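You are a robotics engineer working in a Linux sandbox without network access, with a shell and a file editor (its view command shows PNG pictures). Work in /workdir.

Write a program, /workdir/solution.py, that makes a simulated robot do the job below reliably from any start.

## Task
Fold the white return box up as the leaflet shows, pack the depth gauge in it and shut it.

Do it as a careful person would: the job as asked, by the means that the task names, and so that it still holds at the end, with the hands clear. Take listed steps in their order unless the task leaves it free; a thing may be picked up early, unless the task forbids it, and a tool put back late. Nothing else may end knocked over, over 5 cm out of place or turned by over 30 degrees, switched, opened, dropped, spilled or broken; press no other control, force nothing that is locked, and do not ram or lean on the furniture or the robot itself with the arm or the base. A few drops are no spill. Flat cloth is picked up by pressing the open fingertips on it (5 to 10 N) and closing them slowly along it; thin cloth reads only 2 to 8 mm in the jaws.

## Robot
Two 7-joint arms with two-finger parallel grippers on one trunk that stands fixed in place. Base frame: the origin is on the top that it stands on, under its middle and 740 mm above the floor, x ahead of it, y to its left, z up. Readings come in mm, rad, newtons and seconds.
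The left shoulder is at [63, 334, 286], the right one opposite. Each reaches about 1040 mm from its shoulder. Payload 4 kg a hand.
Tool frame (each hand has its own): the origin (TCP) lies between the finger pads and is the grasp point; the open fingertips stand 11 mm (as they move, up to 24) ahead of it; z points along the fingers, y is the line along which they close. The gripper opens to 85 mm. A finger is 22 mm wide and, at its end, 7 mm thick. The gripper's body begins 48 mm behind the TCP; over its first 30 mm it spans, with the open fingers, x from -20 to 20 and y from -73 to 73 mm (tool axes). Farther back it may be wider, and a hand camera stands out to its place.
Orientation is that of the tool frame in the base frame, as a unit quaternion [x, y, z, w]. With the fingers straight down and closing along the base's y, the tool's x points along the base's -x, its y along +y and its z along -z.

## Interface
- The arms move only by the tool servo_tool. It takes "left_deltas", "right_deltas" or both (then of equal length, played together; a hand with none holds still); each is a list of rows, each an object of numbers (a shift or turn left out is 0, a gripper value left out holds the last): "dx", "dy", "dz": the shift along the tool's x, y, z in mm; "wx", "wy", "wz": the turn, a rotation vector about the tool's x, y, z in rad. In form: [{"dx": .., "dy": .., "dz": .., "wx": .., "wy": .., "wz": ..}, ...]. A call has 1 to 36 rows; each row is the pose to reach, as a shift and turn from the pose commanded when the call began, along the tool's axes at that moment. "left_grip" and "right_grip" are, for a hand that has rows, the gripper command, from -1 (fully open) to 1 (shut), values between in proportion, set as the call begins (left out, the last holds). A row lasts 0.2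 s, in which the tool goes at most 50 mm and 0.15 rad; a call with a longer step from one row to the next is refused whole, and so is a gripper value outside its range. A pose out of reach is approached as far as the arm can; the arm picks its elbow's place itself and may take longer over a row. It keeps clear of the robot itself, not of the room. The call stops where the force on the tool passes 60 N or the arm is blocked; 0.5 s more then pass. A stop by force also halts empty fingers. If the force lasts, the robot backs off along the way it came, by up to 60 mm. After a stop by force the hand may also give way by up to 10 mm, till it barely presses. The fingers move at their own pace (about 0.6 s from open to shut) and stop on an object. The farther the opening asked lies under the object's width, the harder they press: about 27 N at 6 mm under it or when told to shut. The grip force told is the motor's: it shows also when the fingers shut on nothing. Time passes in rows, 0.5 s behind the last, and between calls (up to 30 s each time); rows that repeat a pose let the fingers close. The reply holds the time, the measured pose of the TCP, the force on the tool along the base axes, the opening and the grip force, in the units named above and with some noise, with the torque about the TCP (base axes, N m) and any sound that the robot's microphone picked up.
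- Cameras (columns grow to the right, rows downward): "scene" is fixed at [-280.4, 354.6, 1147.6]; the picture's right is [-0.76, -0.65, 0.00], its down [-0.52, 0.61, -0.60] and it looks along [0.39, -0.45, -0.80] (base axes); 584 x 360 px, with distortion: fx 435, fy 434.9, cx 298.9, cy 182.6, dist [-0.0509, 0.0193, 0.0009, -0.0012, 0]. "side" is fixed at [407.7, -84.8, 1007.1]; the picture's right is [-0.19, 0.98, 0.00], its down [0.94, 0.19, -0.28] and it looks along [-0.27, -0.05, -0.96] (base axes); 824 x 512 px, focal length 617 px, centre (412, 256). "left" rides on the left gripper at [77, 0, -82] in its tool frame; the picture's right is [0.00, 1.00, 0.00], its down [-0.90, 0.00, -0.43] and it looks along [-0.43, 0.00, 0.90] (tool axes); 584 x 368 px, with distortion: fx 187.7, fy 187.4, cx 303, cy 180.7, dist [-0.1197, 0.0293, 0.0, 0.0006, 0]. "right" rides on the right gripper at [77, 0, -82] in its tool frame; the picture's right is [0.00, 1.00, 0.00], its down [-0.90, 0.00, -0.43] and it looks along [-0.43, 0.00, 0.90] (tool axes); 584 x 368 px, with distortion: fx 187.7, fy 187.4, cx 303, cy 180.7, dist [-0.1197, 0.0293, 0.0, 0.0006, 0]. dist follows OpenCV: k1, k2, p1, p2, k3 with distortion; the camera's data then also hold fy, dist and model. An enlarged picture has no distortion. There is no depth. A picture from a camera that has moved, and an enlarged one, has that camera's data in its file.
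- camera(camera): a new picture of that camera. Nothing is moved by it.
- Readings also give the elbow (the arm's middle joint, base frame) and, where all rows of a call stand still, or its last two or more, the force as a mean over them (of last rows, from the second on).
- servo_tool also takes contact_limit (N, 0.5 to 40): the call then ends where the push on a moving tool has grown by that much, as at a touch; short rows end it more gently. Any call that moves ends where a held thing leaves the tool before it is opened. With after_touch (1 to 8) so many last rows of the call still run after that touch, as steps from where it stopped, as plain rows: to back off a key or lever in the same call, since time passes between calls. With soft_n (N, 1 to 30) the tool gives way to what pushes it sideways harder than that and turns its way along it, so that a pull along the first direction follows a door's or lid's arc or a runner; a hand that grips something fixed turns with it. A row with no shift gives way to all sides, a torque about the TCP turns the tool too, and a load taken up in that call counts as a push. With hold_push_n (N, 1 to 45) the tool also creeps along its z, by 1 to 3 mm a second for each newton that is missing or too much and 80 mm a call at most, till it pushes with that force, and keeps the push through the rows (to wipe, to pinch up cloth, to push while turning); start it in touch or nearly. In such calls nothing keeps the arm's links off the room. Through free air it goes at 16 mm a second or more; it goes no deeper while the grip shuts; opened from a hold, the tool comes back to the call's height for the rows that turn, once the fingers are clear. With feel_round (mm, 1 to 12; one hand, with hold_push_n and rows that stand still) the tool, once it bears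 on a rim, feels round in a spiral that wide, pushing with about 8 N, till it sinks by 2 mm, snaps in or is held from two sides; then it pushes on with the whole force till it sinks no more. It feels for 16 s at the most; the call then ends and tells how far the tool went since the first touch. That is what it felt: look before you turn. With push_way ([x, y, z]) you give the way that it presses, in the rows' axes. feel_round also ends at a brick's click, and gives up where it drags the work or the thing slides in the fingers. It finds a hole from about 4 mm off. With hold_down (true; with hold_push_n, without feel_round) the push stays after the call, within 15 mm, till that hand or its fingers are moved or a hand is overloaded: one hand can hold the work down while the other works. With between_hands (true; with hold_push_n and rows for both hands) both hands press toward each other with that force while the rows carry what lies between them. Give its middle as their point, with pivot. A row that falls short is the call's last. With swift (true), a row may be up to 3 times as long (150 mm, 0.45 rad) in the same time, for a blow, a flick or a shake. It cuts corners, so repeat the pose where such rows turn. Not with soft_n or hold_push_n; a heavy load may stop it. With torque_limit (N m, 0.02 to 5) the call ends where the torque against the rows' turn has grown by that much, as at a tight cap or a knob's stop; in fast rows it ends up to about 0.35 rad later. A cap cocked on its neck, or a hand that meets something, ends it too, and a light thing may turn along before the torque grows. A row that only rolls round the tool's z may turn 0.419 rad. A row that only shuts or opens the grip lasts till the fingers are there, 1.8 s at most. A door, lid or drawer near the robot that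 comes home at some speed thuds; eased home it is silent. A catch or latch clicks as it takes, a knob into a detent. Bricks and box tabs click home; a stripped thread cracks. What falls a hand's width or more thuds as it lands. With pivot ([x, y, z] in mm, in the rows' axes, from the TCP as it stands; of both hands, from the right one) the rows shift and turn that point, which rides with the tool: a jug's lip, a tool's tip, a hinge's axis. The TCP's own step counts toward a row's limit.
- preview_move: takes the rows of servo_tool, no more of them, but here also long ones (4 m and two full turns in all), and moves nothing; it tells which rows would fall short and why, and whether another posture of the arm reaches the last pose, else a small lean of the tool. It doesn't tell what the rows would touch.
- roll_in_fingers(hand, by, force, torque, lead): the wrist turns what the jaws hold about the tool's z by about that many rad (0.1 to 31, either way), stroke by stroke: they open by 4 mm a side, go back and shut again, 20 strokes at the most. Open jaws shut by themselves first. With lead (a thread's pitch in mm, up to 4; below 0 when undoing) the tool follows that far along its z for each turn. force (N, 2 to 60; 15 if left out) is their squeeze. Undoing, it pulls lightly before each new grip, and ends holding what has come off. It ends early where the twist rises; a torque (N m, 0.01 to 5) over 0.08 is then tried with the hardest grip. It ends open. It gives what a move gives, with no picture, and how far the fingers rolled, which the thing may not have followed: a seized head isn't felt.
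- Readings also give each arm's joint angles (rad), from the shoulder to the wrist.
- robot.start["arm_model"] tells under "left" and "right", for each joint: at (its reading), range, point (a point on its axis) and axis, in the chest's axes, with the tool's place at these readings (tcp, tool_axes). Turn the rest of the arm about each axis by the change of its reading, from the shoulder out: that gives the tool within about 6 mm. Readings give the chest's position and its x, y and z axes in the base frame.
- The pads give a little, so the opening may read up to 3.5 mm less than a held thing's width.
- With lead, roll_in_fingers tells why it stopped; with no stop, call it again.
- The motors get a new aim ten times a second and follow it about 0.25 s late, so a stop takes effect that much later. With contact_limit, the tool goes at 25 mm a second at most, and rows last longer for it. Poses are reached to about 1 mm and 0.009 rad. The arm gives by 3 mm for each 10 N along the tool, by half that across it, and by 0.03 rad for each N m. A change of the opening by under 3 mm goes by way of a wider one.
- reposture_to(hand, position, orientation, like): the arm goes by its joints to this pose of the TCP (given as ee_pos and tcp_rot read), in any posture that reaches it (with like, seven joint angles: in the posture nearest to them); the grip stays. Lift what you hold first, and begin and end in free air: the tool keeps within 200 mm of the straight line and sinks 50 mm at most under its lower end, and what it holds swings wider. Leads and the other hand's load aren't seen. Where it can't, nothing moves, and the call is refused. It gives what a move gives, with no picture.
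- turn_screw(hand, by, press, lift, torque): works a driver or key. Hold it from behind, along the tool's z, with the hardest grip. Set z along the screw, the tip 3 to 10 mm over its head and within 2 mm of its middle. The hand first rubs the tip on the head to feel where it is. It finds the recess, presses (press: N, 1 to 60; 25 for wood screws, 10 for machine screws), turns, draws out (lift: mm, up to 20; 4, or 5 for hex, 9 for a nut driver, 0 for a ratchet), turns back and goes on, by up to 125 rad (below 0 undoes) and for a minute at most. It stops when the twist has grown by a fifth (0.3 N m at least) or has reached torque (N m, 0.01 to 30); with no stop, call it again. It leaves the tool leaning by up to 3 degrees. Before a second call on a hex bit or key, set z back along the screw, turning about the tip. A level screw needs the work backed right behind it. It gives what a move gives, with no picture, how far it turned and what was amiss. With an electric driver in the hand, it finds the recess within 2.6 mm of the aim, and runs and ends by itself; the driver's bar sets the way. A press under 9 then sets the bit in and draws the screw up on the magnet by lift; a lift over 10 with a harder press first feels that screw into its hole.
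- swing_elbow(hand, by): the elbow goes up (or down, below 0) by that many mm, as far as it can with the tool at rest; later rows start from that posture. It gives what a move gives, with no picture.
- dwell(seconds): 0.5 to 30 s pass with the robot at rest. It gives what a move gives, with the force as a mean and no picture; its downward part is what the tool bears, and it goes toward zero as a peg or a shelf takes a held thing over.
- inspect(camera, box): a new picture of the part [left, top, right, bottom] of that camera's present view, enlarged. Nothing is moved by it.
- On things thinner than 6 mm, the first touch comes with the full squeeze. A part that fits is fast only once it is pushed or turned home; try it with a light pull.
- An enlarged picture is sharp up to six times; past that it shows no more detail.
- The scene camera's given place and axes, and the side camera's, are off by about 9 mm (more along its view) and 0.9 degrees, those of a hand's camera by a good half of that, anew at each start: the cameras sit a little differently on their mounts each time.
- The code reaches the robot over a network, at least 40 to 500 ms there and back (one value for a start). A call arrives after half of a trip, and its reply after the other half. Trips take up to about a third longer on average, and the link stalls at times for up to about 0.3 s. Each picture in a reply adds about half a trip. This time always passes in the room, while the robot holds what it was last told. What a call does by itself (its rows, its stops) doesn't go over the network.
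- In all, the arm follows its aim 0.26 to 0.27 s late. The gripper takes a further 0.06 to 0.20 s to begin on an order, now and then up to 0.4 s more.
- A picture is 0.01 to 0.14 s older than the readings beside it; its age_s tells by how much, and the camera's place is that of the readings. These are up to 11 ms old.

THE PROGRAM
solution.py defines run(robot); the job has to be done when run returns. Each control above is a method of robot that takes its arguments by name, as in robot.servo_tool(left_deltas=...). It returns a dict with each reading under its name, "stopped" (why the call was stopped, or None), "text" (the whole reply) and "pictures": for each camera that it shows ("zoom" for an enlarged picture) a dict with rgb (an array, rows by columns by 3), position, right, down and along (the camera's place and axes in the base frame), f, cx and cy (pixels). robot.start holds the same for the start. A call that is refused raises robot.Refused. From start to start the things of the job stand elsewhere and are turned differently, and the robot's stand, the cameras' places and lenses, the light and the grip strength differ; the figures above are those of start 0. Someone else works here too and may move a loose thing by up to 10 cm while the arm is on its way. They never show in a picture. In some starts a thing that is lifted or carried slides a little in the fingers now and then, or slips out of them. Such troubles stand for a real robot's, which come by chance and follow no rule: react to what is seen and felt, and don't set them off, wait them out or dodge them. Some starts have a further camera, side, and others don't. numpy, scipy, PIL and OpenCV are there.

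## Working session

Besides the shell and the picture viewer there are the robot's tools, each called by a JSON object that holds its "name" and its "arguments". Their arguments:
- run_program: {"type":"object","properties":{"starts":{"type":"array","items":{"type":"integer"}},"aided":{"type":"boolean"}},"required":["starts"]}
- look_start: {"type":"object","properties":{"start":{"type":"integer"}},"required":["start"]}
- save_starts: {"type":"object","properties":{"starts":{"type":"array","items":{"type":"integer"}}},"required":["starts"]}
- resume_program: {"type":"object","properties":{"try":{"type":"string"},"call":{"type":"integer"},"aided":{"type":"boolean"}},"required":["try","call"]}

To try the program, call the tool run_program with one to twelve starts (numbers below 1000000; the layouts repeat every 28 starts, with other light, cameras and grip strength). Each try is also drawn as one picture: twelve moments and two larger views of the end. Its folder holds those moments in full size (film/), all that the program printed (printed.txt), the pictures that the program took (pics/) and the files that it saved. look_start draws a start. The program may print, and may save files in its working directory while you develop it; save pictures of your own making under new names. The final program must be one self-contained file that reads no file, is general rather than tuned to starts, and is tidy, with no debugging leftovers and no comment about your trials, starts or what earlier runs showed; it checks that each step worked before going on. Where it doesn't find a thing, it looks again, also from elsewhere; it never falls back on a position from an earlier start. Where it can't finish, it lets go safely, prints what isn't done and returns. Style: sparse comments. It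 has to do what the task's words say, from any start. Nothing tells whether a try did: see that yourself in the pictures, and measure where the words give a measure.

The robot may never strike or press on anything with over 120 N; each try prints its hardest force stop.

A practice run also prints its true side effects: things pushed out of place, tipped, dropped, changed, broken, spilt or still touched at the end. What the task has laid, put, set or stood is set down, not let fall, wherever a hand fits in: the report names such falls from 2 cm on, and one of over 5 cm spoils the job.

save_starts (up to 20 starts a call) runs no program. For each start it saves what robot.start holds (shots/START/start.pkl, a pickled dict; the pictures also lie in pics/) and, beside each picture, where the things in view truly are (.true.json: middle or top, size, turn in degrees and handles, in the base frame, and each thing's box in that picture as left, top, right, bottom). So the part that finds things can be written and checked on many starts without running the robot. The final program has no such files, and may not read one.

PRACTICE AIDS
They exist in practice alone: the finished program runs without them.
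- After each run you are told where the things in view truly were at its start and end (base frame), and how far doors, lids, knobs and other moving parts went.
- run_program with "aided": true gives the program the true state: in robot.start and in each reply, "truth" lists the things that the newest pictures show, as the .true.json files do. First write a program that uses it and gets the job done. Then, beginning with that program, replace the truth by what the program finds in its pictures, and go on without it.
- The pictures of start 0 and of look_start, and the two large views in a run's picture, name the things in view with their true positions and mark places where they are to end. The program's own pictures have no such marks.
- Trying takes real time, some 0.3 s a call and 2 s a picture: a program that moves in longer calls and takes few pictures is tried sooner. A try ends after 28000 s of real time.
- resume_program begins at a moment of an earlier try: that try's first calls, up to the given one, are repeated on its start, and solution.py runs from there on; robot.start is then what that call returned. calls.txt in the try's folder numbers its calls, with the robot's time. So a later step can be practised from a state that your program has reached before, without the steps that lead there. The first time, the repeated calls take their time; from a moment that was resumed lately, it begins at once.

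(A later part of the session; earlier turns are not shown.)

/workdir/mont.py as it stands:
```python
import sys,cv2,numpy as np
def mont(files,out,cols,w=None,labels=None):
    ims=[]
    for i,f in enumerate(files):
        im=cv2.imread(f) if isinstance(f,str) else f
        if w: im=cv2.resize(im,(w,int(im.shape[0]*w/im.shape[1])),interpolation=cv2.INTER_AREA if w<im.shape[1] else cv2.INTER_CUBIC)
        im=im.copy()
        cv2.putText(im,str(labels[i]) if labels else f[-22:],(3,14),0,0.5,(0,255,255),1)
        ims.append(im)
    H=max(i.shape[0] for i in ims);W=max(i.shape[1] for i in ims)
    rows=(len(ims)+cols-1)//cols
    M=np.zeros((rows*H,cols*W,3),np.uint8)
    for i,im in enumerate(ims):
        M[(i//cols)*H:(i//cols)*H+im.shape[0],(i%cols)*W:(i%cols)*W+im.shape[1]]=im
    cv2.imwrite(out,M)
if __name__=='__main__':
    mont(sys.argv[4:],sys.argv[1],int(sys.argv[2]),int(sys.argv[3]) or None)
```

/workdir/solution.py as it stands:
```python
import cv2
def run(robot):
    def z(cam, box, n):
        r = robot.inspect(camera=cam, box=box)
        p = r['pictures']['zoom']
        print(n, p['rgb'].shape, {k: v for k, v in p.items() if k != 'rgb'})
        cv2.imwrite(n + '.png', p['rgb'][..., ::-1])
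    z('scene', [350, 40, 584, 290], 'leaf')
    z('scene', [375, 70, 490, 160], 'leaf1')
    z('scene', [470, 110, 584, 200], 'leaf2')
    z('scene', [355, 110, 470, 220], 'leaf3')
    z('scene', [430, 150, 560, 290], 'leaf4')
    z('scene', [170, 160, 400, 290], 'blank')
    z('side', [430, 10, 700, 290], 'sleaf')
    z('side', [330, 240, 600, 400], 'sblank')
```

{"name": "run_program", "arguments": {"starts": [6,7], "aided": true}}

```text
start 6: the program ran to its end; ended at 3 s after 8 calls; force stops 0; side effects: none; picture: runs/003_start6/film.png
truly, at the start (base frame, mm): white return box middle [269.0, -367.0, 2.0], turned -42.0 degrees; depth gauge middle [458.0, -470.0, 10.0], turned -96.0 degrees; white return box inside top [270.0, -366.0, 3.0], turned -42.0 degrees; leaflet middle [589.0, -150.0, 133.0], turned -39.0 degrees; white return box lid flap middle [421.0, -196.0, 2.0], turned to 0.0 degrees (shut 90.0, open 0.0); white return box right side middle [344.0, -435.0, 2.0], turned to 0.0 degrees (shut 90.0, open 0.0); white return box right front ear middle [289.0, -496.0, 2.0], turned to -0.0 degrees (shut 90.0, open 0.0); white return box right back ear middle [398.0, -374.0, 2.0], turned to 0.0 degrees (shut 90.0, open 0.0); white return box lid middle [373.0, -250.0, 2.0], turned to -0.0 degrees (shut 90.0, open 0.0); white return box right lid wing middle [443.0, -309.0, 2.0], turned to 0.0 degrees (shut 90.0, open 0.0); white return box left lid wing middle [307.0, -188.0, 2.0], turned to 0.0 degrees (shut 90.0, open 0.0); white return box front wall middle [215.0, -428.0, 2.0], turned to -0.0 degrees (shut 90.0, open 0.0); white return box wall top middle [200.0, -445.0, 2.0], turned to -0.0 degrees (shut 90.0,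 open 0.0); white return box back wall middle [323.0, -307.0, 2.0], turned to -0.0 degrees (shut 90.0, open 0.0); white return box inner wall middle [185.0, -462.0, 2.0], turned to 0.0 degrees (shut 90.0, open 0.0)
truly, at the end (base frame, mm): white return box middle [269.0, -367.0, 2.0], turned -42.0 degrees; depth gauge middle [458.0, -470.0, 10.0], turned -96.0 degrees; white return box inside top [270.0, -366.0, 3.0], turned -42.0 degrees; leaflet middle [589.0, -150.0, 133.0], turned -39.0 degrees; white return box lid flap middle [421.0, -196.0, 2.0], turned to 0.0 degrees (shut 90.0, open 0.0); white return box right side middle [344.0, -435.0, 2.0], turned to 0.0 degrees (shut 90.0, open 0.0); white return box right front ear middle [289.0, -496.0, 2.0], turned to -0.0 degrees (shut 90.0, open 0.0); white return box right back ear middle [398.0, -374.0, 2.0], turned to 0.0 degrees (shut 90.0, open 0.0); white return box lid middle [373.0, -250.0, 2.0], turned to -0.0 degrees (shut 90.0, open 0.0); white return box right lid wing middle [443.0, -309.0, 2.0], turned to 0.0 degrees (shut 90.0, open 0.0); white return box left lid wing middle [307.0, -188.0, 2.0], turned to 0.0 degrees (shut 90.0, open 0.0); white return box front wall middle [215.0, -428.0, 2.0], turned to -0.0 degrees (shut 90.0, open 0.0); white return box wall top middle [200.0, -445.0, 2.0], turned to -0.0 degrees (shut 90.0, open 0.0); white return box back wall middle [323.0, -307.0, 2.0], turned to -0.0 degrees (shut 90.0, open 0.0); white return box inner wall middle [185.0, -462.0, 2.0], turned to 0.0 degrees (shut 90.0, open 0.0)
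truly, parts that move: white return box lid flap turns from 90 (shut) to 0 (open) degrees: 0 at the start, 0 to 0 on the way, 0 at the end; white return box right side turns from 90 (shut) to 0 (open) degrees: 0 at the start, 0 to 0 on the way, 0 at the end; white return box right front ear turns from 90 (shut) to 0 (open) degrees: -0 at the start, -0 to -0 on the way, -0 at the end; white return box right back ear turns from 90 (shut) to 0 (open) degrees: 0 at the start, 0 to 0 on the way, 0 at the end; white return box lid turns from 90 (shut) to 0 (open) degrees: -0 at the start, -0 to -0 on the way, -0 at the end; white return box right lid wing turns from 90 (shut) to 0 (open) degrees: 0 at the start, 0 to 0 on the way, 0 at the end; white return box left lid wing turns from 90 (shut) to 0 (open) degrees: 0 at the start, 0 to 0 on the way, 0 at the end; white return box front wall turns from 90 (shut) to 0 (open) degrees: -0 at the start, -0 to -0 on the way, -0 at the end
leaf (359, 584, 3) {'position': array([ 636.8, -984.9,  586.6]), 'right': array([0.897, 0.442, 0.   ]), 'down': array([ 0.2419, -0.491 , -0.8369]), 'along': array([-0.3699,  0.7507, -0.5474]), 'f': 652.4, 'cx': 151.8, 'cy': 205.4, 'age_s': 0.081}
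leaf1 (359, 584, 3) {'position': array([ 636.8, -984.9,  586.6]), 'right': array([0.897, 0.442, 0.   ]), 'down': array([ 0.2419, -0.491 , -0.8369]), 'along': array([-0.3699,  0.7507, -0.5474]), 'f': 1821.8, 'cx': -237.9, 'cy': 448.2, 'age_s': 0.101}
leaf2 (359, 584, 3) {'position': array([ 636.8, -984.9,  586.6]), 'right': array([0.897, 0.442, 0.   ]), 'down': array([ 0.2419, -0.491 , -0.8369]), 'along': array([-0.3699,  0.7507, -0.5474]), 'f': 1815.1, 'cx': -614.8, 'cy': 290.6, 'age_s': 0.092}
leaf3 (359, 584, 3) {'position': array([ 636.8, -984.9,  586.6]), 'right': array([0.897, 0.442, 0.   ]), 'down': array([ 0.2419, -0.491 , -0.8369]), 'along': array([-0.3699,  0.7507, -0.5474]), 'f': 1501.7, 'cx': -78.6, 'cy': 237.4, 'age_s': 0.089}
leaf4 (359, 584, 3) {'position': array([ 636.8, -984.9,  586.6]), 'right': array([0.897, 0.442, 0.   ]), 'down': array([ 0.2419, -0.491 , -0.8369]), 'along': array([-0.3699,  0.7507, -0.5474]), 'f': 1170.6, 'cx': -191.5, 'cy': 83.8, 'age_s': 0.076}
blank (359, 584, 3) {'position': array([ 636.8, -984.9,  586.6]), 'right': array([0.897, 0.442, 0.   ]), 'down': array([ 0.2419, -0.491 , -0.8369]), 'along': array([-0.3699,  0.7507, -0.5474]), 'f': 1172.0, 'cx': 327.1, 'cy': 71.9, 'age_s': 0.083}
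sleaf (512, 824, 3) {'position': array([ 1064.3, -1965. ,  1233.9]), 'right': array([0.9105, 0.4136, 0.    ]), 'down': array([ 0.2168, -0.4772, -0.8516]), 'along': array([-0.3523,  0.7754, -0.5241]), 'f': 1286.1, 'cx': 132.2, 'cy': 449.8, 'age_s': 0.078}
sblank (512, 824, 3) {'position': array([ 1064.3, -1965. ,  1233.9]), 'right': array([0.9105, 0.4136, 0.    ]), 'down': array([ 0.2168, -0.4772, -0.8516]), 'along': array([-0.3523,  0.7754, -0.5241]), 'f': 2146.5, 'cx': 250.3, 'cy': 60.7, 'age_s': 0.101}

start 7: the program ran to its end; ended at 1 s after 8 calls; force stops 0; side effects: none; picture: runs/003_start7/film.png
truly, at the start (base frame, mm): white return box middle [190.0, -243.0, 2.0], turned -68.0 degrees; depth gauge middle [268.0, -431.0, 10.0], turned -139.0 degrees; white return box inside top [192.0, -243.0, 3.0], turned -68.0 degrees; leaflet middle [365.0, 59.0, 133.0], turned -42.0 degrees; white return box left lid wing middle [305.0, -100.0, 2.0], turned to 0.0 degrees (shut 90.0, open 0.0); white return box lid flap middle [403.0, -159.0, 2.0], turned to 0.0 degrees (shut 90.0, open 0.0); white return box lid middle [336.0, -186.0, 2.0], turned to -0.0 degrees (shut 90.0, open 0.0); white return box left back ear middle [228.0, -120.0, 2.0], turned to 0.0 degrees (shut 90.0, open 0.0); white return box back wall middle [266.0, -213.0, 2.0], turned to -0.0 degrees (shut 90.0, open 0.0); white return box right lid wing middle [372.0, -269.0, 2.0], turned to 0.0 degrees (shut 90.0, open 0.0); white return box left side middle [153.0, -149.0, 2.0], turned to 0.0 degrees (shut 90.0, open 0.0); white return box right back ear middle [302.0, -308.0, 2.0], turned to 0.0 degrees (shut 90.0, open 0.0); white return box right side middle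 [227.0, -337.0, 2.0], turned to 0.0 degrees (shut 90.0, open 0.0)
truly, at the end (base frame, mm): white return box middle [190.0, -243.0, 2.0], turned -68.0 degrees; depth gauge middle [268.0, -431.0, 10.0], turned -139.0 degrees; white return box inside top [192.0, -243.0, 3.0], turned -68.0 degrees; leaflet middle [365.0, 59.0, 133.0], turned -42.0 degrees; white return box left lid wing middle [305.0, -100.0, 2.0], turned to 0.0 degrees (shut 90.0, open 0.0); white return box lid flap middle [403.0, -159.0, 2.0], turned to 0.0 degrees (shut 90.0, open 0.0); white return box lid middle [336.0, -186.0, 2.0], turned to -0.0 degrees (shut 90.0, open 0.0); white return box left back ear middle [228.0, -120.0, 2.0], turned to 0.0 degrees (shut 90.0, open 0.0); white return box back wall middle [266.0, -213.0, 2.0], turned to -0.0 degrees (shut 90.0, open 0.0); white return box right lid wing middle [372.0, -269.0, 2.0], turned to 0.0 degrees (shut 90.0, open 0.0); white return box left side middle [153.0, -149.0, 2.0], turned to 0.0 degrees (shut 90.0, open 0.0); white return box right back ear middle [302.0, -308.0, 2.0], turned to 0.0 degrees (shut 90.0, open 0.0); white return box right side middle [227.0, -337.0, 2.0], turned to 0.0 degrees (shut 90.0, open 0.0)
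truly, parts that move: white return box left lid wing turns from 90 (shut) to 0 (open) degrees: 0 at the start, 0 to 0 on the way, 0 at the end; white return box lid flap turns from 90 (shut) to 0 (open) degrees: 0 at the start, 0 to 0 on the way, 0 at the end; white return box lid turns from 90 (shut) to 0 (open) degrees: -0 at the start, -0 to -0 on the way, -0 at the end; white return box left back ear turns from 90 (shut) to 0 (open) degrees: 0 at the start, 0 to 0 on the way, 0 at the end; white return box back wall turns from 90 (shut) to 0 (open) degrees: -0 at the start, -0 to -0 on the way, -0 at the end; white return box right lid wing turns from 90 (shut) to 0 (open) degrees: 0 at the start, 0 to 0 on the way, 0 at the end; white return box left side turns from 90 (shut) to 0 (open) degrees: 0 at the start, 0 to 0 on the way, 0 at the end; white return box right back ear turns from 90 (shut) to 0 (open) degrees: 0 at the start, 0 to 0 on the way, 0 at the end
leaf (359, 584, 3) {'position': array([-886.5, -103.3, 1334.9]), 'right': array([-0.157 , -0.9876,  0.    ]), 'down': array([-0.7169,  0.114 , -0.6878]), 'along': array([ 0.6792, -0.108 , -0.7259]), 'f': 652.4, 'cx': 151.8, 'cy': 205.4, 'age_s': 0.037}
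leaf1 (359, 584, 3) {'position': array([-886.5, -103.3, 1334.9]), 'right': array([-0.157 , -0.9876,  0.    ]), 'down': array([-0.7169,  0.114 , -0.6878]), 'along': array([ 0.6792, -0.108 , -0.7259]), 'f': 1821.8, 'cx': -237.9, 'cy': 448.2, 'age_s': 0.037}
leaf2 (359, 584, 3) {'position': array([-886.5, -103.3, 1334.9]), 'right': array([-0.157 , -0.9876,  0.    ]), 'down': array([-0.7169,  0.114 , -0.6878]), 'along': array([ 0.6792, -0.108 , -0.7259]), 'f': 1815.1, 'cx': -614.8, 'cy': 290.6, 'age_s': 0.046}
leaf3 (359, 584, 3) {'position': array([-886.5, -103.3, 1334.9]), 'right': array([-0.157 , -0.9876,  0.    ]), 'down': array([-0.7169,  0.114 , -0.6878]), 'along': array([ 0.6792, -0.108 , -0.7259]), 'f': 1501.7, 'cx': -78.6, 'cy': 237.4, 'age_s': 0.046}
leaf4 (359, 584, 3) {'position': array([-886.5, -103.3, 1334.9]), 'right': array([-0.157 , -0.9876,  0.    ]), 'down': array([-0.7169,  0.114 , -0.6878]), 'along': array([ 0.6792, -0.108 , -0.7259]), 'f': 1170.6, 'cx': -191.5, 'cy': 83.8, 'age_s': 0.022}
blank (359, 584, 3) {'position': array([-886.5, -103.3, 1334.9]), 'right': array([-0.157 , -0.9876,  0.    ]), 'down': array([-0.7169,  0.114 , -0.6878]), 'along': array([ 0.6792, -0.108 , -0.7259]), 'f': 1172.0, 'cx': 327.1, 'cy': 71.9, 'age_s': 0.045}
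sleaf (512, 824, 3) {'position': array([ 350.3, -936.1,  801.3]), 'right': array([0.9712, 0.2384, 0.    ]), 'down': array([ 0.1655, -0.6743, -0.7197]), 'along': array([-0.1716,  0.699 , -0.6943]), 'f': 1286.1, 'cx': 132.2, 'cy': 449.8, 'age_s': 0.017}
sblank (512, 824, 3) {'position': array([ 350.3, -936.1,  801.3]), 'right': array([0.9712, 0.2384, 0.    ]), 'down': array([ 0.1655, -0.6743, -0.7197]), 'along': array([-0.1716,  0.699 , -0.6943]), 'f': 2146.5, 'cx': 250.3, 'cy': 60.7, 'age_s': 0.043}
```

```bash
cd /workdir; ls -R runs/003_start6 | head -50; cat runs/003_start6/calls.txt; cd runs/003_start6; python3 ../../mont.py ../../v/a.png 2 900 leaf1.png leaf2.png leaf3.png leaf4.png;  python3 ../../mont.py ../../v/b.png 1 1400 blank.png
```

```text
runs/003_start6:
blank.png
calls.txt
film
film.png
leaf.png
leaf1.png
leaf2.png
leaf3.png
leaf4.png
pics
printed.txt
sblank.png
sleaf.png
solution.py

runs/003_start6/film:
00_0s.png
01_0s.png
02_0s.png
03_0s.png
04_0s.png
05_0s.png
06_3s.png
07_3s.png
08_3s.png
09_3s.png
10_3s.png
11_3s.png

runs/003_start6/pics:
000_left.json
000_left.png
000_right.json
000_right.png
000_scene.json
000_scene.png
000_side.json
000_side.png
001_zoom.json
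001_zoom.png
002_zoom.json
002_zoom.png
003_zoom.json
003_zoom.png
004_zoom.json
004_zoom.png
005_zoom.json
005_zoom.png
006_zoom.json
1 0.2 s inspect
2 0.5 s inspect
3 0.9 s inspect
4 1.2 s inspect
5 1.5 s inspect
6 1.9 s inspect
7 2.2 s inspect
8 2.6 s inspect
```

View /workdir/v/a.png

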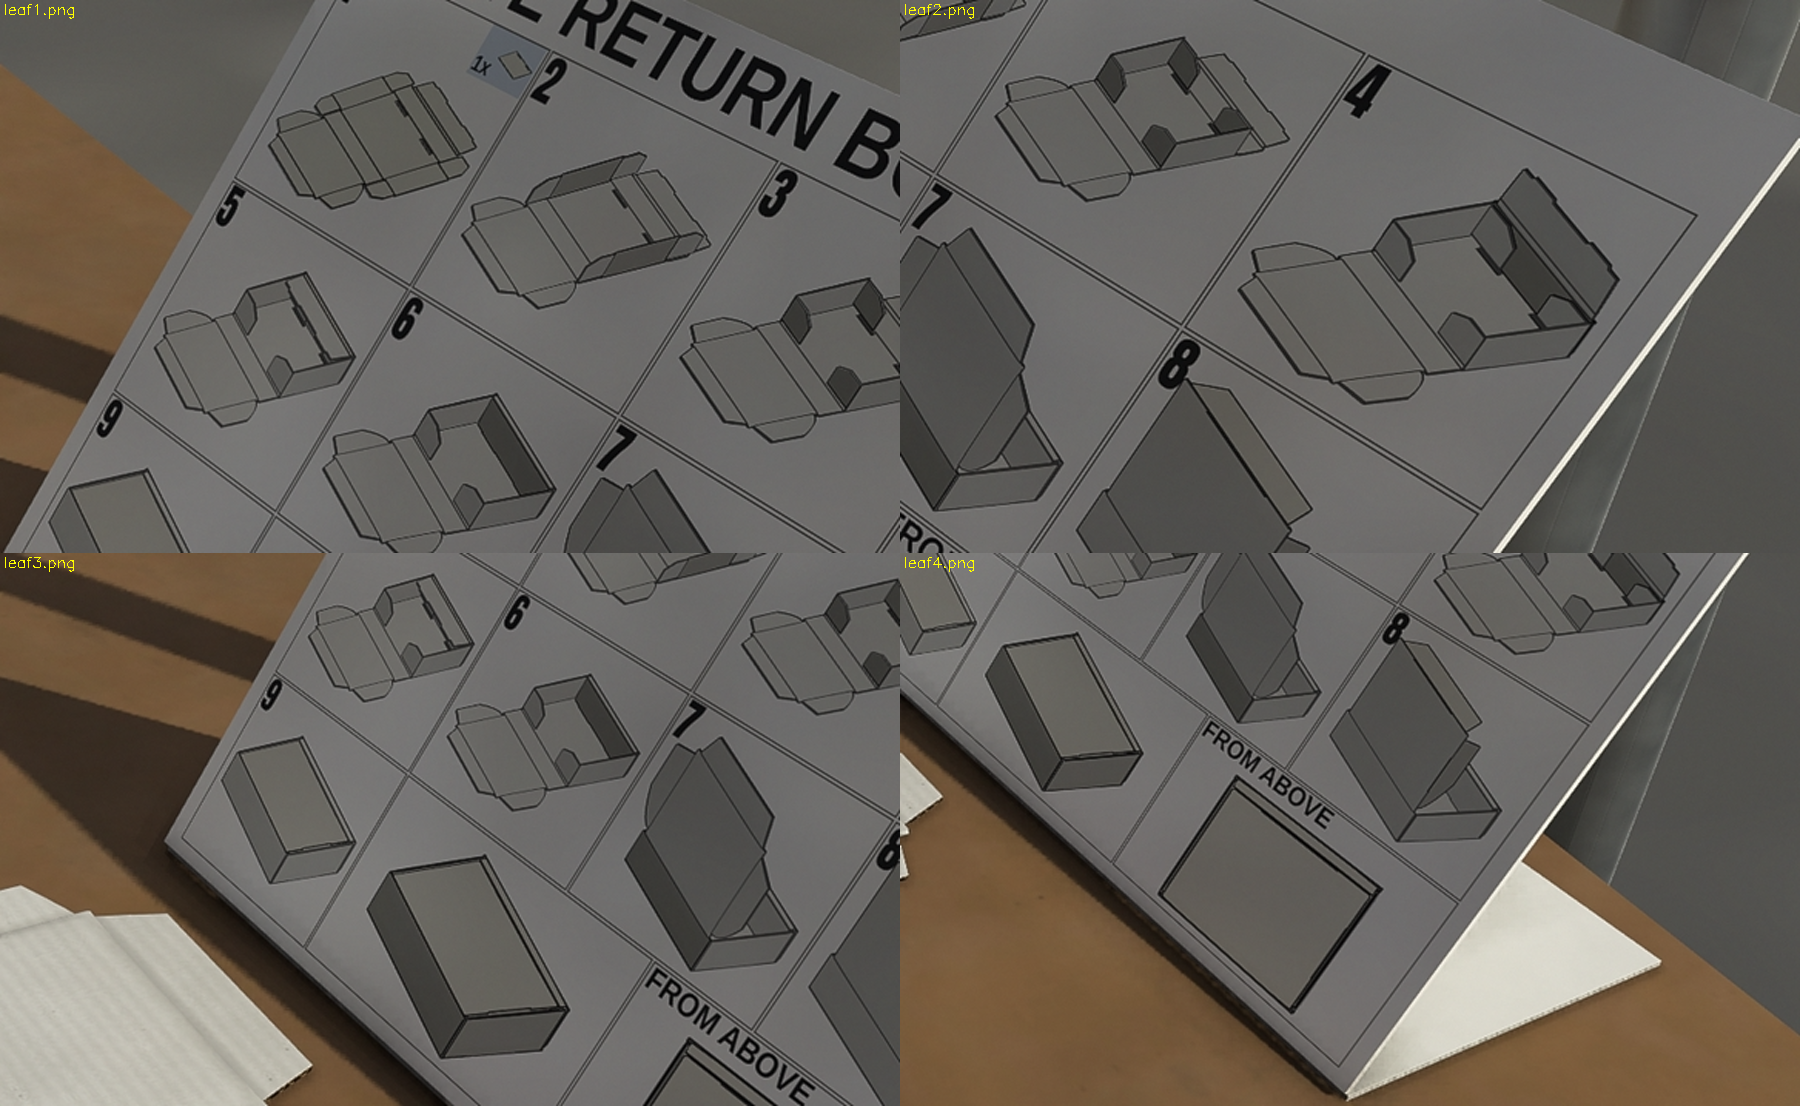

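View /workdir/v/b.png

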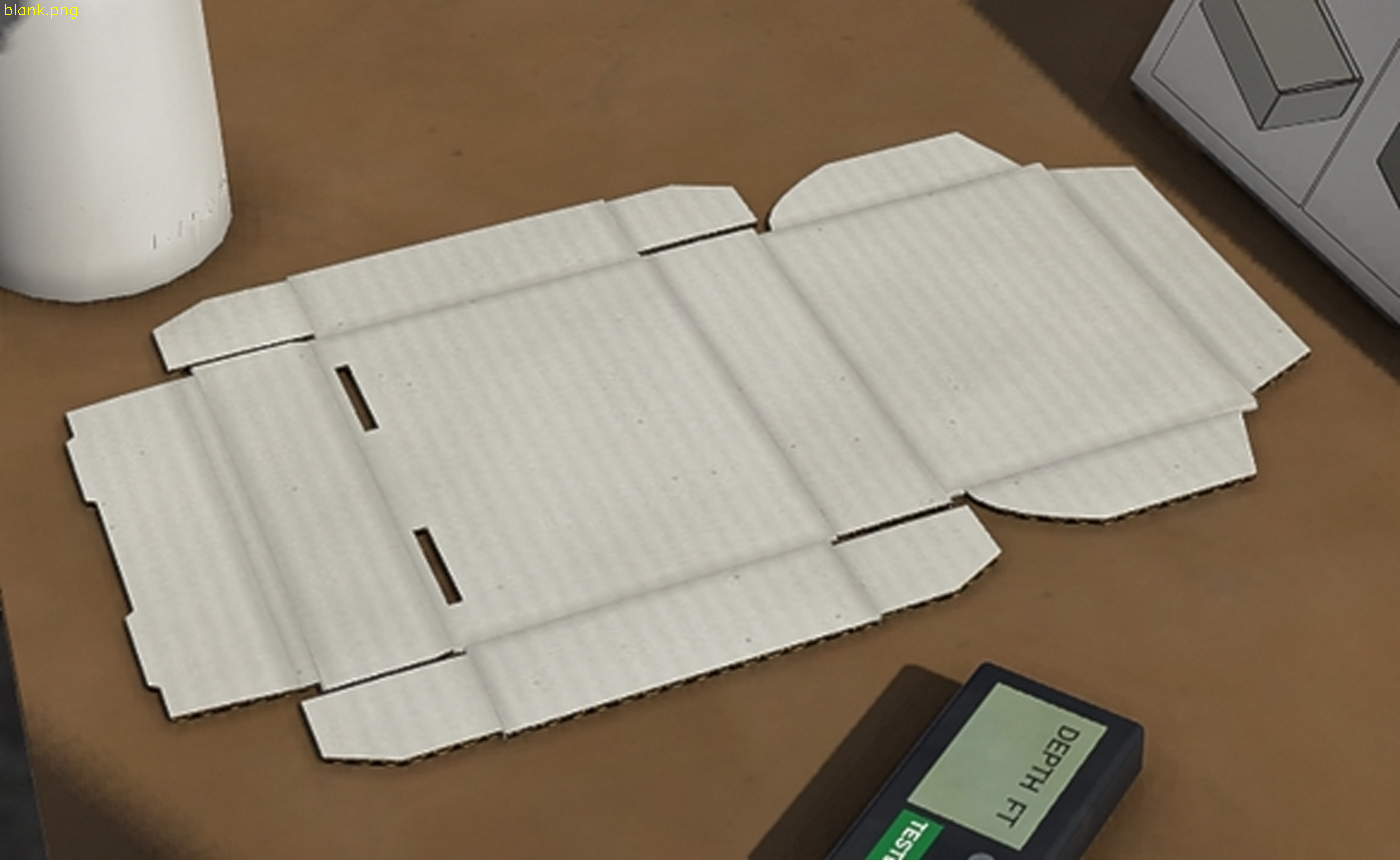

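```bash
cd /workdir; cat > cam.py <<'E'
import numpy as np,cv2,json,pickle
def project(p,P):
    P=np.asarray(P,float)-np.asarray(p['position'],float)
    z=P@np.asarray(p['along']); 
    zz=np.where(z>1,z,1)
    x=P@np.asarray(p['right'])/zz; y=P@np.asarray(p['down'])/zz
    r2=x*x+y*y
    ok=z>1
    if 'dist' in p:
        k1,k2,p1,p2,k3=p['dist']
        ok&=r2<6
        k=1+k1*r2+k2*r2**2+k3*r2**3
        x,y=x*k+2*p1*x*y+p2*(r2+2*x*x), y*k+p1*(r2+2*y*y)+2*p2*x*y
    return np.stack([p['f']*x+p['cx'],p.get('fy',p['f'])*y+p['cy']],-1),ok
def top(p,x0,x1,y0,y1,s,z=0):
    xs=np.arange(x1,x0,-s); ys=np.arange(y1,y0,-s)
    X,Y=np.meshgrid(xs,ys,indexing='ij')
    uv,ok=project(p,np.stack([X,Y,X*0+z],-1))
    uv[~ok]=-10
    return cv2.remap(p['rgb'],uv[...,0].astype('f4'),uv[...,1].astype('f4'),cv2.INTER_LINEAR)
def load(i): return pickle.load(open(f'/workdir/shots/{i}/start.pkl','rb'))
def truth(i):
    T={}
    for c in ['scene','side','left','right']:
        for t in json.load(open(f'/workdir/shots/{i}/pics/000_{c}.true.json'))['things']: T[t['name']]=t
    return T
E
python3 -c "
from cam import *
from mont import mont
ims=[]
for i in range(28):
    s=load(i)
    a=[top(s['pictures'][c],-500,900,-900,900,4) for c in ['scene','side']]
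    a=[np.clip(x*(110/max(30,x[x.sum(2)>0].mean())),0,255).astype('u1') for x in a]
    im=np.where(a[0].sum(2,keepdims=True)>0,a[0],a[1])[...,::-1].copy()
    P=lambda x,y:(int((900-y)/4),int((900-x)/4))
    for q in [(60,330),(60,-330),(0,0)]: cv2.circle(im,P(*q),11,(255,0,0),2)
    for x in (200,300,400,500): cv2.line(im,P(x,40),P(x,-40),(0,0,255),1)
    ims.append(im)
mont(ims[:16],'v/a.png',4,None,list(range(16)))
mont(ims[16:],'v/b.png',4,None,list(range(16,28)))
import collections
D=collections.defaultdict(list)
for i in range(28):
    T=truth(i);b=T['white return box'];c=np.array(b['centre'][:2]);a=np.radians(b['yaw']);R=np.array([[np.cos(a),np.sin(a)],[-np.sin(a),np.cos(a)]])
    for n,t in T.items():
        for k in ('centre','pivot','top'):
            if k in t and 'white' in n: D[n,k].append(R@(np.array(t[k][:2])-c))
        for h in t.get('handles',[]):
            if 'white' in n: D[n,'h'].append(R@(np.array(h[:2])-c))
for k in sorted(D): print(k,len(D[k]),np.mean(D[k],0).round(1),np.std(D[k],0).round(1))
print(truth(6)['leaflet'])
"; python3 -c "
import importlib.metadata as m
print(sorted((d.name,d.version) for d in m.distributions()))"; which gcc g++ cc
```

```text
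('white return box', 'centre') 28 [0. 0.] [0. 0.]
('white return box back wall', 'centre') 16 [ 0.1 81.3] [0.6 0.4]
('white return box back wall', 'pivot') 16 [-0.1 61.6] [0.4 0.5]
('white return box front wall', 'centre') 19 [ -0.1 -81.4] [0.5 0.4]
('white return box front wall', 'pivot') 19 [  0.  -61.6] [0.4 0.3]
('white return box inner wall', 'centre') 20 [ 1.000e-01 -1.266e+02] [0.7 0.3]
('white return box inner wall', 'h') 20 [ 1.000e-01 -1.377e+02] [0.6 0.4]
('white return box inner wall', 'pivot') 20 [   0.2 -107.4] [0.6 0.4]
('white return box inside', 'top') 28 [0.1 1.7] [0.4 0.4]
('white return box left back ear', 'centre') 13 [-100.8   80.6] [0.6 0.6]
('white return box left back ear', 'h') 13 [-92.7  96.7] [0.7 0.5]
('white return box left back ear', 'pivot') 13 [-101.6   58.2] [0.4 0.6]
('white return box left front ear', 'centre') 20 [-101.   -82.3] [0.6 0.6]
('white return box left front ear', 'h') 20 [ -92.9 -100.5] [0.5 0.5]
('white return box left front ear', 'pivot') 20 [-101.8  -58. ] [0.4 0.5]
('white return box left lid wing', 'centre') 10 [-91.2 159.6] [1.1 0.5]
('white return box left lid wing', 'h') 10 [-100.1  168.2] [1.2 0.8]
('white return box left lid wing', 'pivot') 10 [-77.2 157.2] [1.  0.5]
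('white return box left side', 'centre') 19 [-1.012e+02  1.000e-01] [0.4 0.7]
('white return box left side', 'pivot') 19 [-81.4  -0.1] [0.3 0.4]
('white return box lid', 'centre') 12 [1.000e-01 1.573e+02] [1.  0.4]
('white return box lid', 'pivot') 12 [  0.2 100.9] [0.7 0.4]
('white return box lid flap', 'centre') 8 [2.000e-01 2.291e+02] [1.5 0.4]
('white return box lid flap', 'h') 8 [2.000e-01 2.366e+02] [1.5 0.5]
('white return box lid flap', 'pivot') 8 [1.000e-01 2.137e+02] [1.5 0.4]
('white return box right back ear', 'centre') 14 [100.9  80.6] [0.6 0.8]
('white return box right back ear', 'h') 14 [96.8 96.8] [0.7 0.5]
('white return box right back ear', 'pivot') 14 [101.8  58.4] [0.6 0.7]
('white return box right front ear', 'centre') 20 [100.8 -82.4] [0.6 0.6]
('white return box right front ear', 'h') 20 [  96.7 -100.5] [0.7 0.7]
('white return box right front ear', 'pivot') 20 [101.9 -58.3] [0.4 0.7]
('white return box right lid wing', 'centre') 9 [ 91.4 159.9] [0.7 0.5]
('white return box right lid wing', 'h') 9 [ 99.9 168.4] [0.9 0.9]
('white return box right lid wing', 'pivot') 9 [ 77.1 157.6] [1.  0.5]
('white return box right side', 'centre') 19 [101.1   0. ] [0.3 0.6]
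('white return box right side', 'pivot') 19 [81.5  0. ] [0.3 0.6]
('white return box wall top', 'centre') 20 [ 1.000e-01 -1.041e+02] [0.6 0.4]
('white return box wall top', 'pivot') 20 [   0.  -100.5] [0.6 0.4]
{'name': 'leaflet', 'centre': [589.0, -150.0, 133.0], 'size': [420.0, 193.0, 265.0], 'yaw': -39.0, 'tilt': 0, 'foot_top_z': [0.0, 265.0], 'box': [359, 27, 1414, 503]}
[('PyOpenGL', '3.1.10'), ('absl-py', '2.2.2'), ('etils', '1.12.0'), ('fsspec', '2024.12.0'), ('glfw', '2.10.0'), ('importlib_resources', '6.4.4'), ('mujoco', '3.10.0'), ('numpy', '2.3.5'), ('opencv-python-headless', '4.12.0.88'), ('pillow', '12.3.0'), ('scipy', '1.16.1'), ('typing_extensions', '4.15.0'), ('zipp', '3.21.0')]which: no gcc in (/usr/local/sbin:/usr/local/bin:/usr/sbin:/usr/bin:/sbin:/bin)
which: no g++ in (/usr/local/sbin:/usr/local/bin:/usr/sbin:/usr/bin:/sbin:/bin)
which: no cc in (/usr/local/sbin:/usr/local/bin:/usr/sbin:/usr/bin:/sbin:/bin)
```

View /workdir/v/a.png

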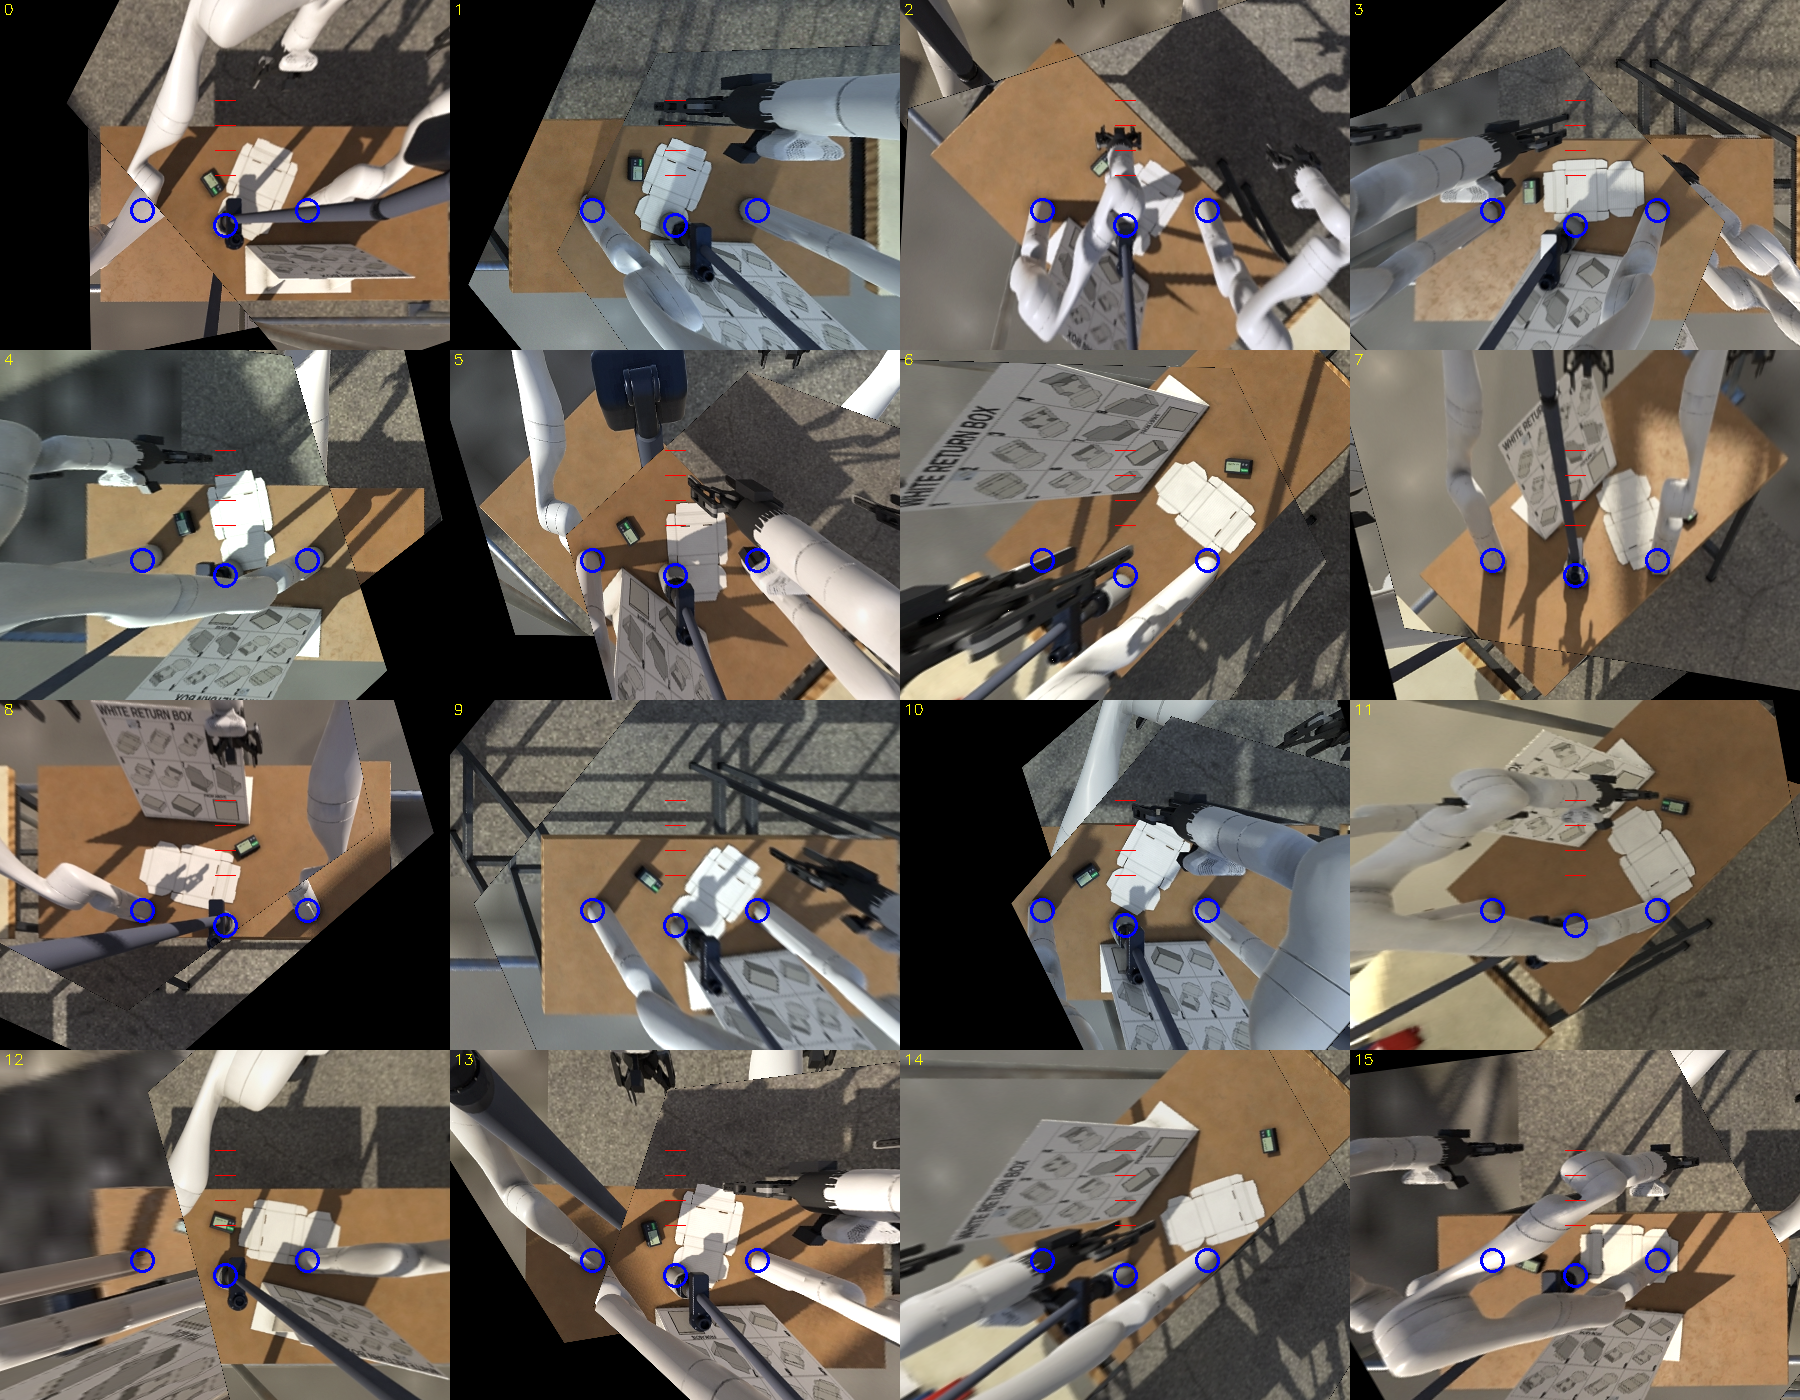

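View /workdir/v/b.png

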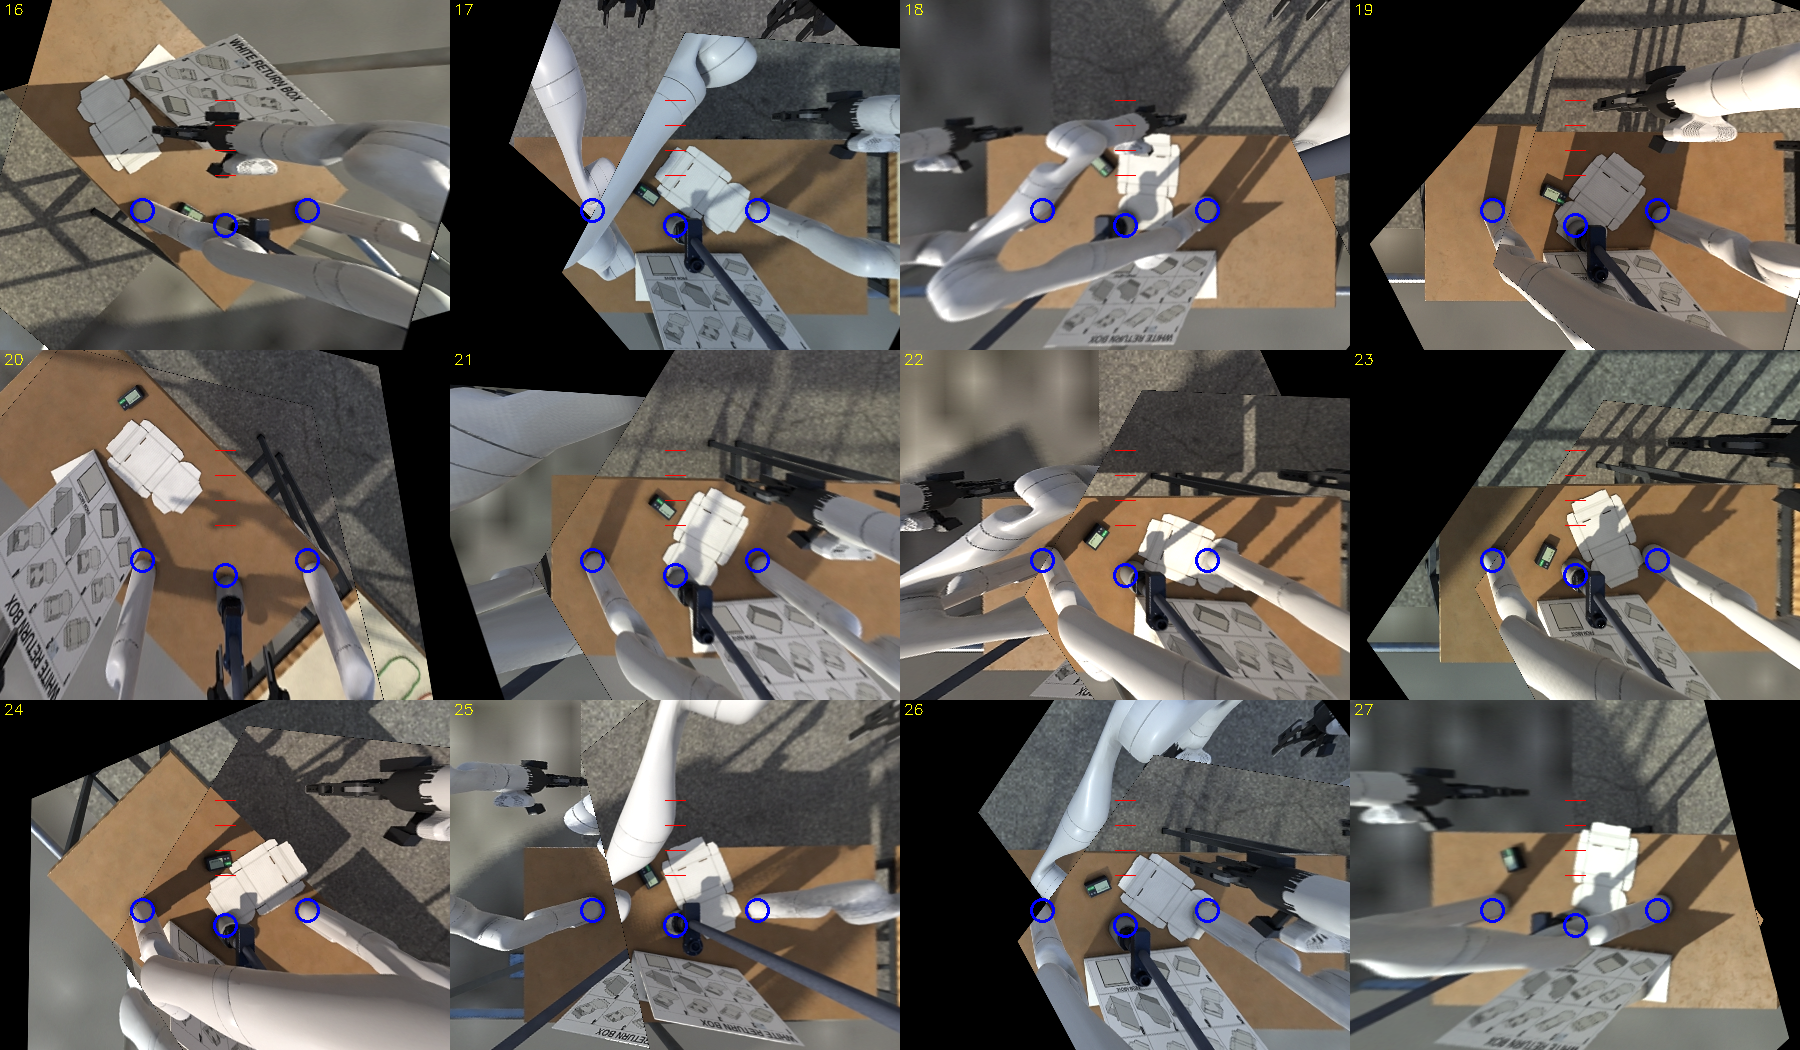

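```bash
cd /workdir; mkdir -p dev; cat > dev/lib0.py <<'E'
import numpy as np, cv2, time
from scipy.spatial.transform import Rotation as Rot
np.set_printoptions(precision=1, suppress=True, linewidth=200)
A = lambda *v: np.array(v, float)
def rv(v): return Rot.from_rotvec(v).as_matrix()
def rlog(R): return Rot.from_matrix(R).as_rotvec()
def rz(d): return rv(A(0, 0, np.radians(d)))
def rx(d): return rv(A(np.radians(d), 0, 0))
def ry(d): return rv(A(0, np.radians(d), 0))
def unit(v): return np.asarray(v, float) / np.linalg.norm(v)
def frame(z, x):
    z = unit(z); x = unit(np.asarray(x, float) - z * np.dot(x, z))
    return np.stack([x, np.cross(z, x), z], 1)
def gripv(mm): return float(np.clip(1 - mm / 42.5, -1, 1))
class Bot:
    def __init__(s, robot):
        s.r = robot; s.last = robot.start; s.cmd = {}; s.truth = {}; s.n = 0
        s.take(robot.start)
        for h in ('left', 'right'): s.sync(h)
    def take(s, r):
        if 'left_ee_pos' in r: s.last = r
        t = r.get('truth')
        if t:
            for x in (t['things'] if isinstance(t, dict) else t): s.truth[x['name'].replace('white return box', '').strip()] = dict(x, t=r.get('time'))
        return r
    def pose(s, h): return np.array(s.last[h + '_ee_pos']), Rot.from_quat(s.last[h + '_tcp_rot']).as_matrix()
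    def sync(s, h): s.cmd[h] = s.pose(h)
    def F(s, h): return np.array(s.last[h + '_contact_force'])
    def go(s, left=None, right=None, step=40, rstep=0.14, grip=None, hold=0, tag='', **kw):
        paths = {h: [s.cmd[h]] + (p if isinstance(p, list) else [p]) for h, p in (('left', left), ('right', right)) if p is not None}
        n = max(len(p) for p in paths.values())
        for p in paths.values(): p += [p[-1]] * (n - len(p))
        rows = {h: [] for h in paths}
        for i in range(1, n):
            k = 1
            for p in paths.values():
                k = max(k, int(np.ceil(np.linalg.norm(p[i][0] - p[i-1][0]) / step)), int(np.ceil(np.linalg.norm(rlog(p[i-1][1].T @ p[i][1])) / rstep)))
            for h, p in paths.items():
                w = rlog(p[i-1][1].T @ p[i][1])
                rows[h] += [(p[i-1][0] + (p[i][0] - p[i-1][0]) * j / k, p[i-1][1] @ rv(w * j / k)) for j in range(1, k + 1)]
        for h in rows: rows[h] += [rows[h][-1]] * hold
        N = len(next(iter(rows.values())))
        for a in range(0, N, 36):
            args = dict(kw)
            for h in rows:
                p0, R0 = s.cmd[h]
                args[h + '_deltas'] = [dict(zip(('dx', 'dy', 'dz', 'wx', 'wy', 'wz'), map(float, np.r_[R0.T @ (p - p0), rlog(R0.T @ R)]))) for p, R in rows[h][a:a + 36]]
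                if grip and h in grip: args[h + '_grip'] = gripv(grip[h])
            r = s.take(s.r.servo_tool(**args))
            for h in rows:
                s.cmd[h] = rows[h][a:a + 36][-1]
                if r['stopped'] or 'hold_push_n' in kw: s.sync(h)
            if r['stopped']: break
        print('%-10s t=%.1f' % (tag, r['time']), *['| %s err%s %.1fd F%s o%.1f' % (h[0], s.pose(h)[0] - rows[h][-1][0], np.degrees(np.linalg.norm(rlog(s.pose(h)[1].T @ rows[h][-1][1]))), s.F(h), r[h + '_opening']) for h in rows], r['stopped'] or '', r.get('sound', '') or '')
        return r
    def zoom(s, cam, P, size, name):
        c = s.r.start['pictures'].get(cam) if not hasattr(s, 'cams') else s.cams[cam]
        d = np.asarray(P) - c['position']; z = d @ c['along']
        u, v, w = c['f'] * (d @ c['right']) / z + c['cx'], c['f'] * (d @ c['down']) / z + c['cy'], c['f'] * size / z / 2
        H, W = c['rgb'].shape[:2]
        r = s.take(s.r.inspect(camera=cam, box=[int(max(0, u - w)), int(max(0, v - w * .62)), int(min(W, u + w)), int(min(H, v + w * .62))]))
        s.n += 1
        cv2.imwrite('z%02d_%s.png' % (s.n, name), r['pictures']['zoom']['rgb'][..., ::-1])
        return r
    def angles(s):
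        print('   ', {k: v['now'] for k, v in s.truth.items() if 'now' in v and abs(v['now']) > 0.5}, s.truth['']['centre'], s.truth['']['yaw'], s.truth['']['tilt'])
E
cat > dev/e1.py <<'E'
def run(robot):
    b = Bot(robot)
    T = b.truth['']; C = A(*T['centre'][:2], 0); B = rz(T['yaw'])
    W = lambda *p: C + B @ A(*p)
    r = b.go(left=b.cmd['left'], right=b.cmd['right'], grip={'left': 0, 'right': 0}, hold=3)
    print(r['text']); print(r.keys(), r['pictures'].keys() if 'pictures' in r else None)
    RL = frame(B @ A(0.15, -0.35, -1), B @ A(-1, 0.3, 0))
    RL = frame(B @ A(0.0, -0.35, -1), B @ A(0, 1, 0))
    b.go(left=[(W(0, 60, 260), RL), (W(0, 30, 50), RL)], tag='L over')
    print(b.last['left_joint angles'])
    r = b.go(left=(W(0, 30, 10), RL), contact_limit=5, step=5, tag='L touch')
    print(r['text'])
    RR = frame(A(0, 0, -1), B @ A(0, -1, 0))
    b.go(right=[(W(140, -60, 230), RR), (W(135, -30, 45), RR)], tag='R over')
    r = b.go(right=(W(135, -30, 10), RR), contact_limit=3, step=2, tag='R touch')
    print(r['text'])
    b.zoom('scene', W(130, -30, 30), 250, 'a')
    b.zoom('side', W(130, -30, 30), 250, 'b')
    b.zoom('side', W(60, 0, 130), 600, 'c')
    b.angles()
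E
cat dev/lib0.py dev/e1.py > solution.py
```

```text
(no output)
```

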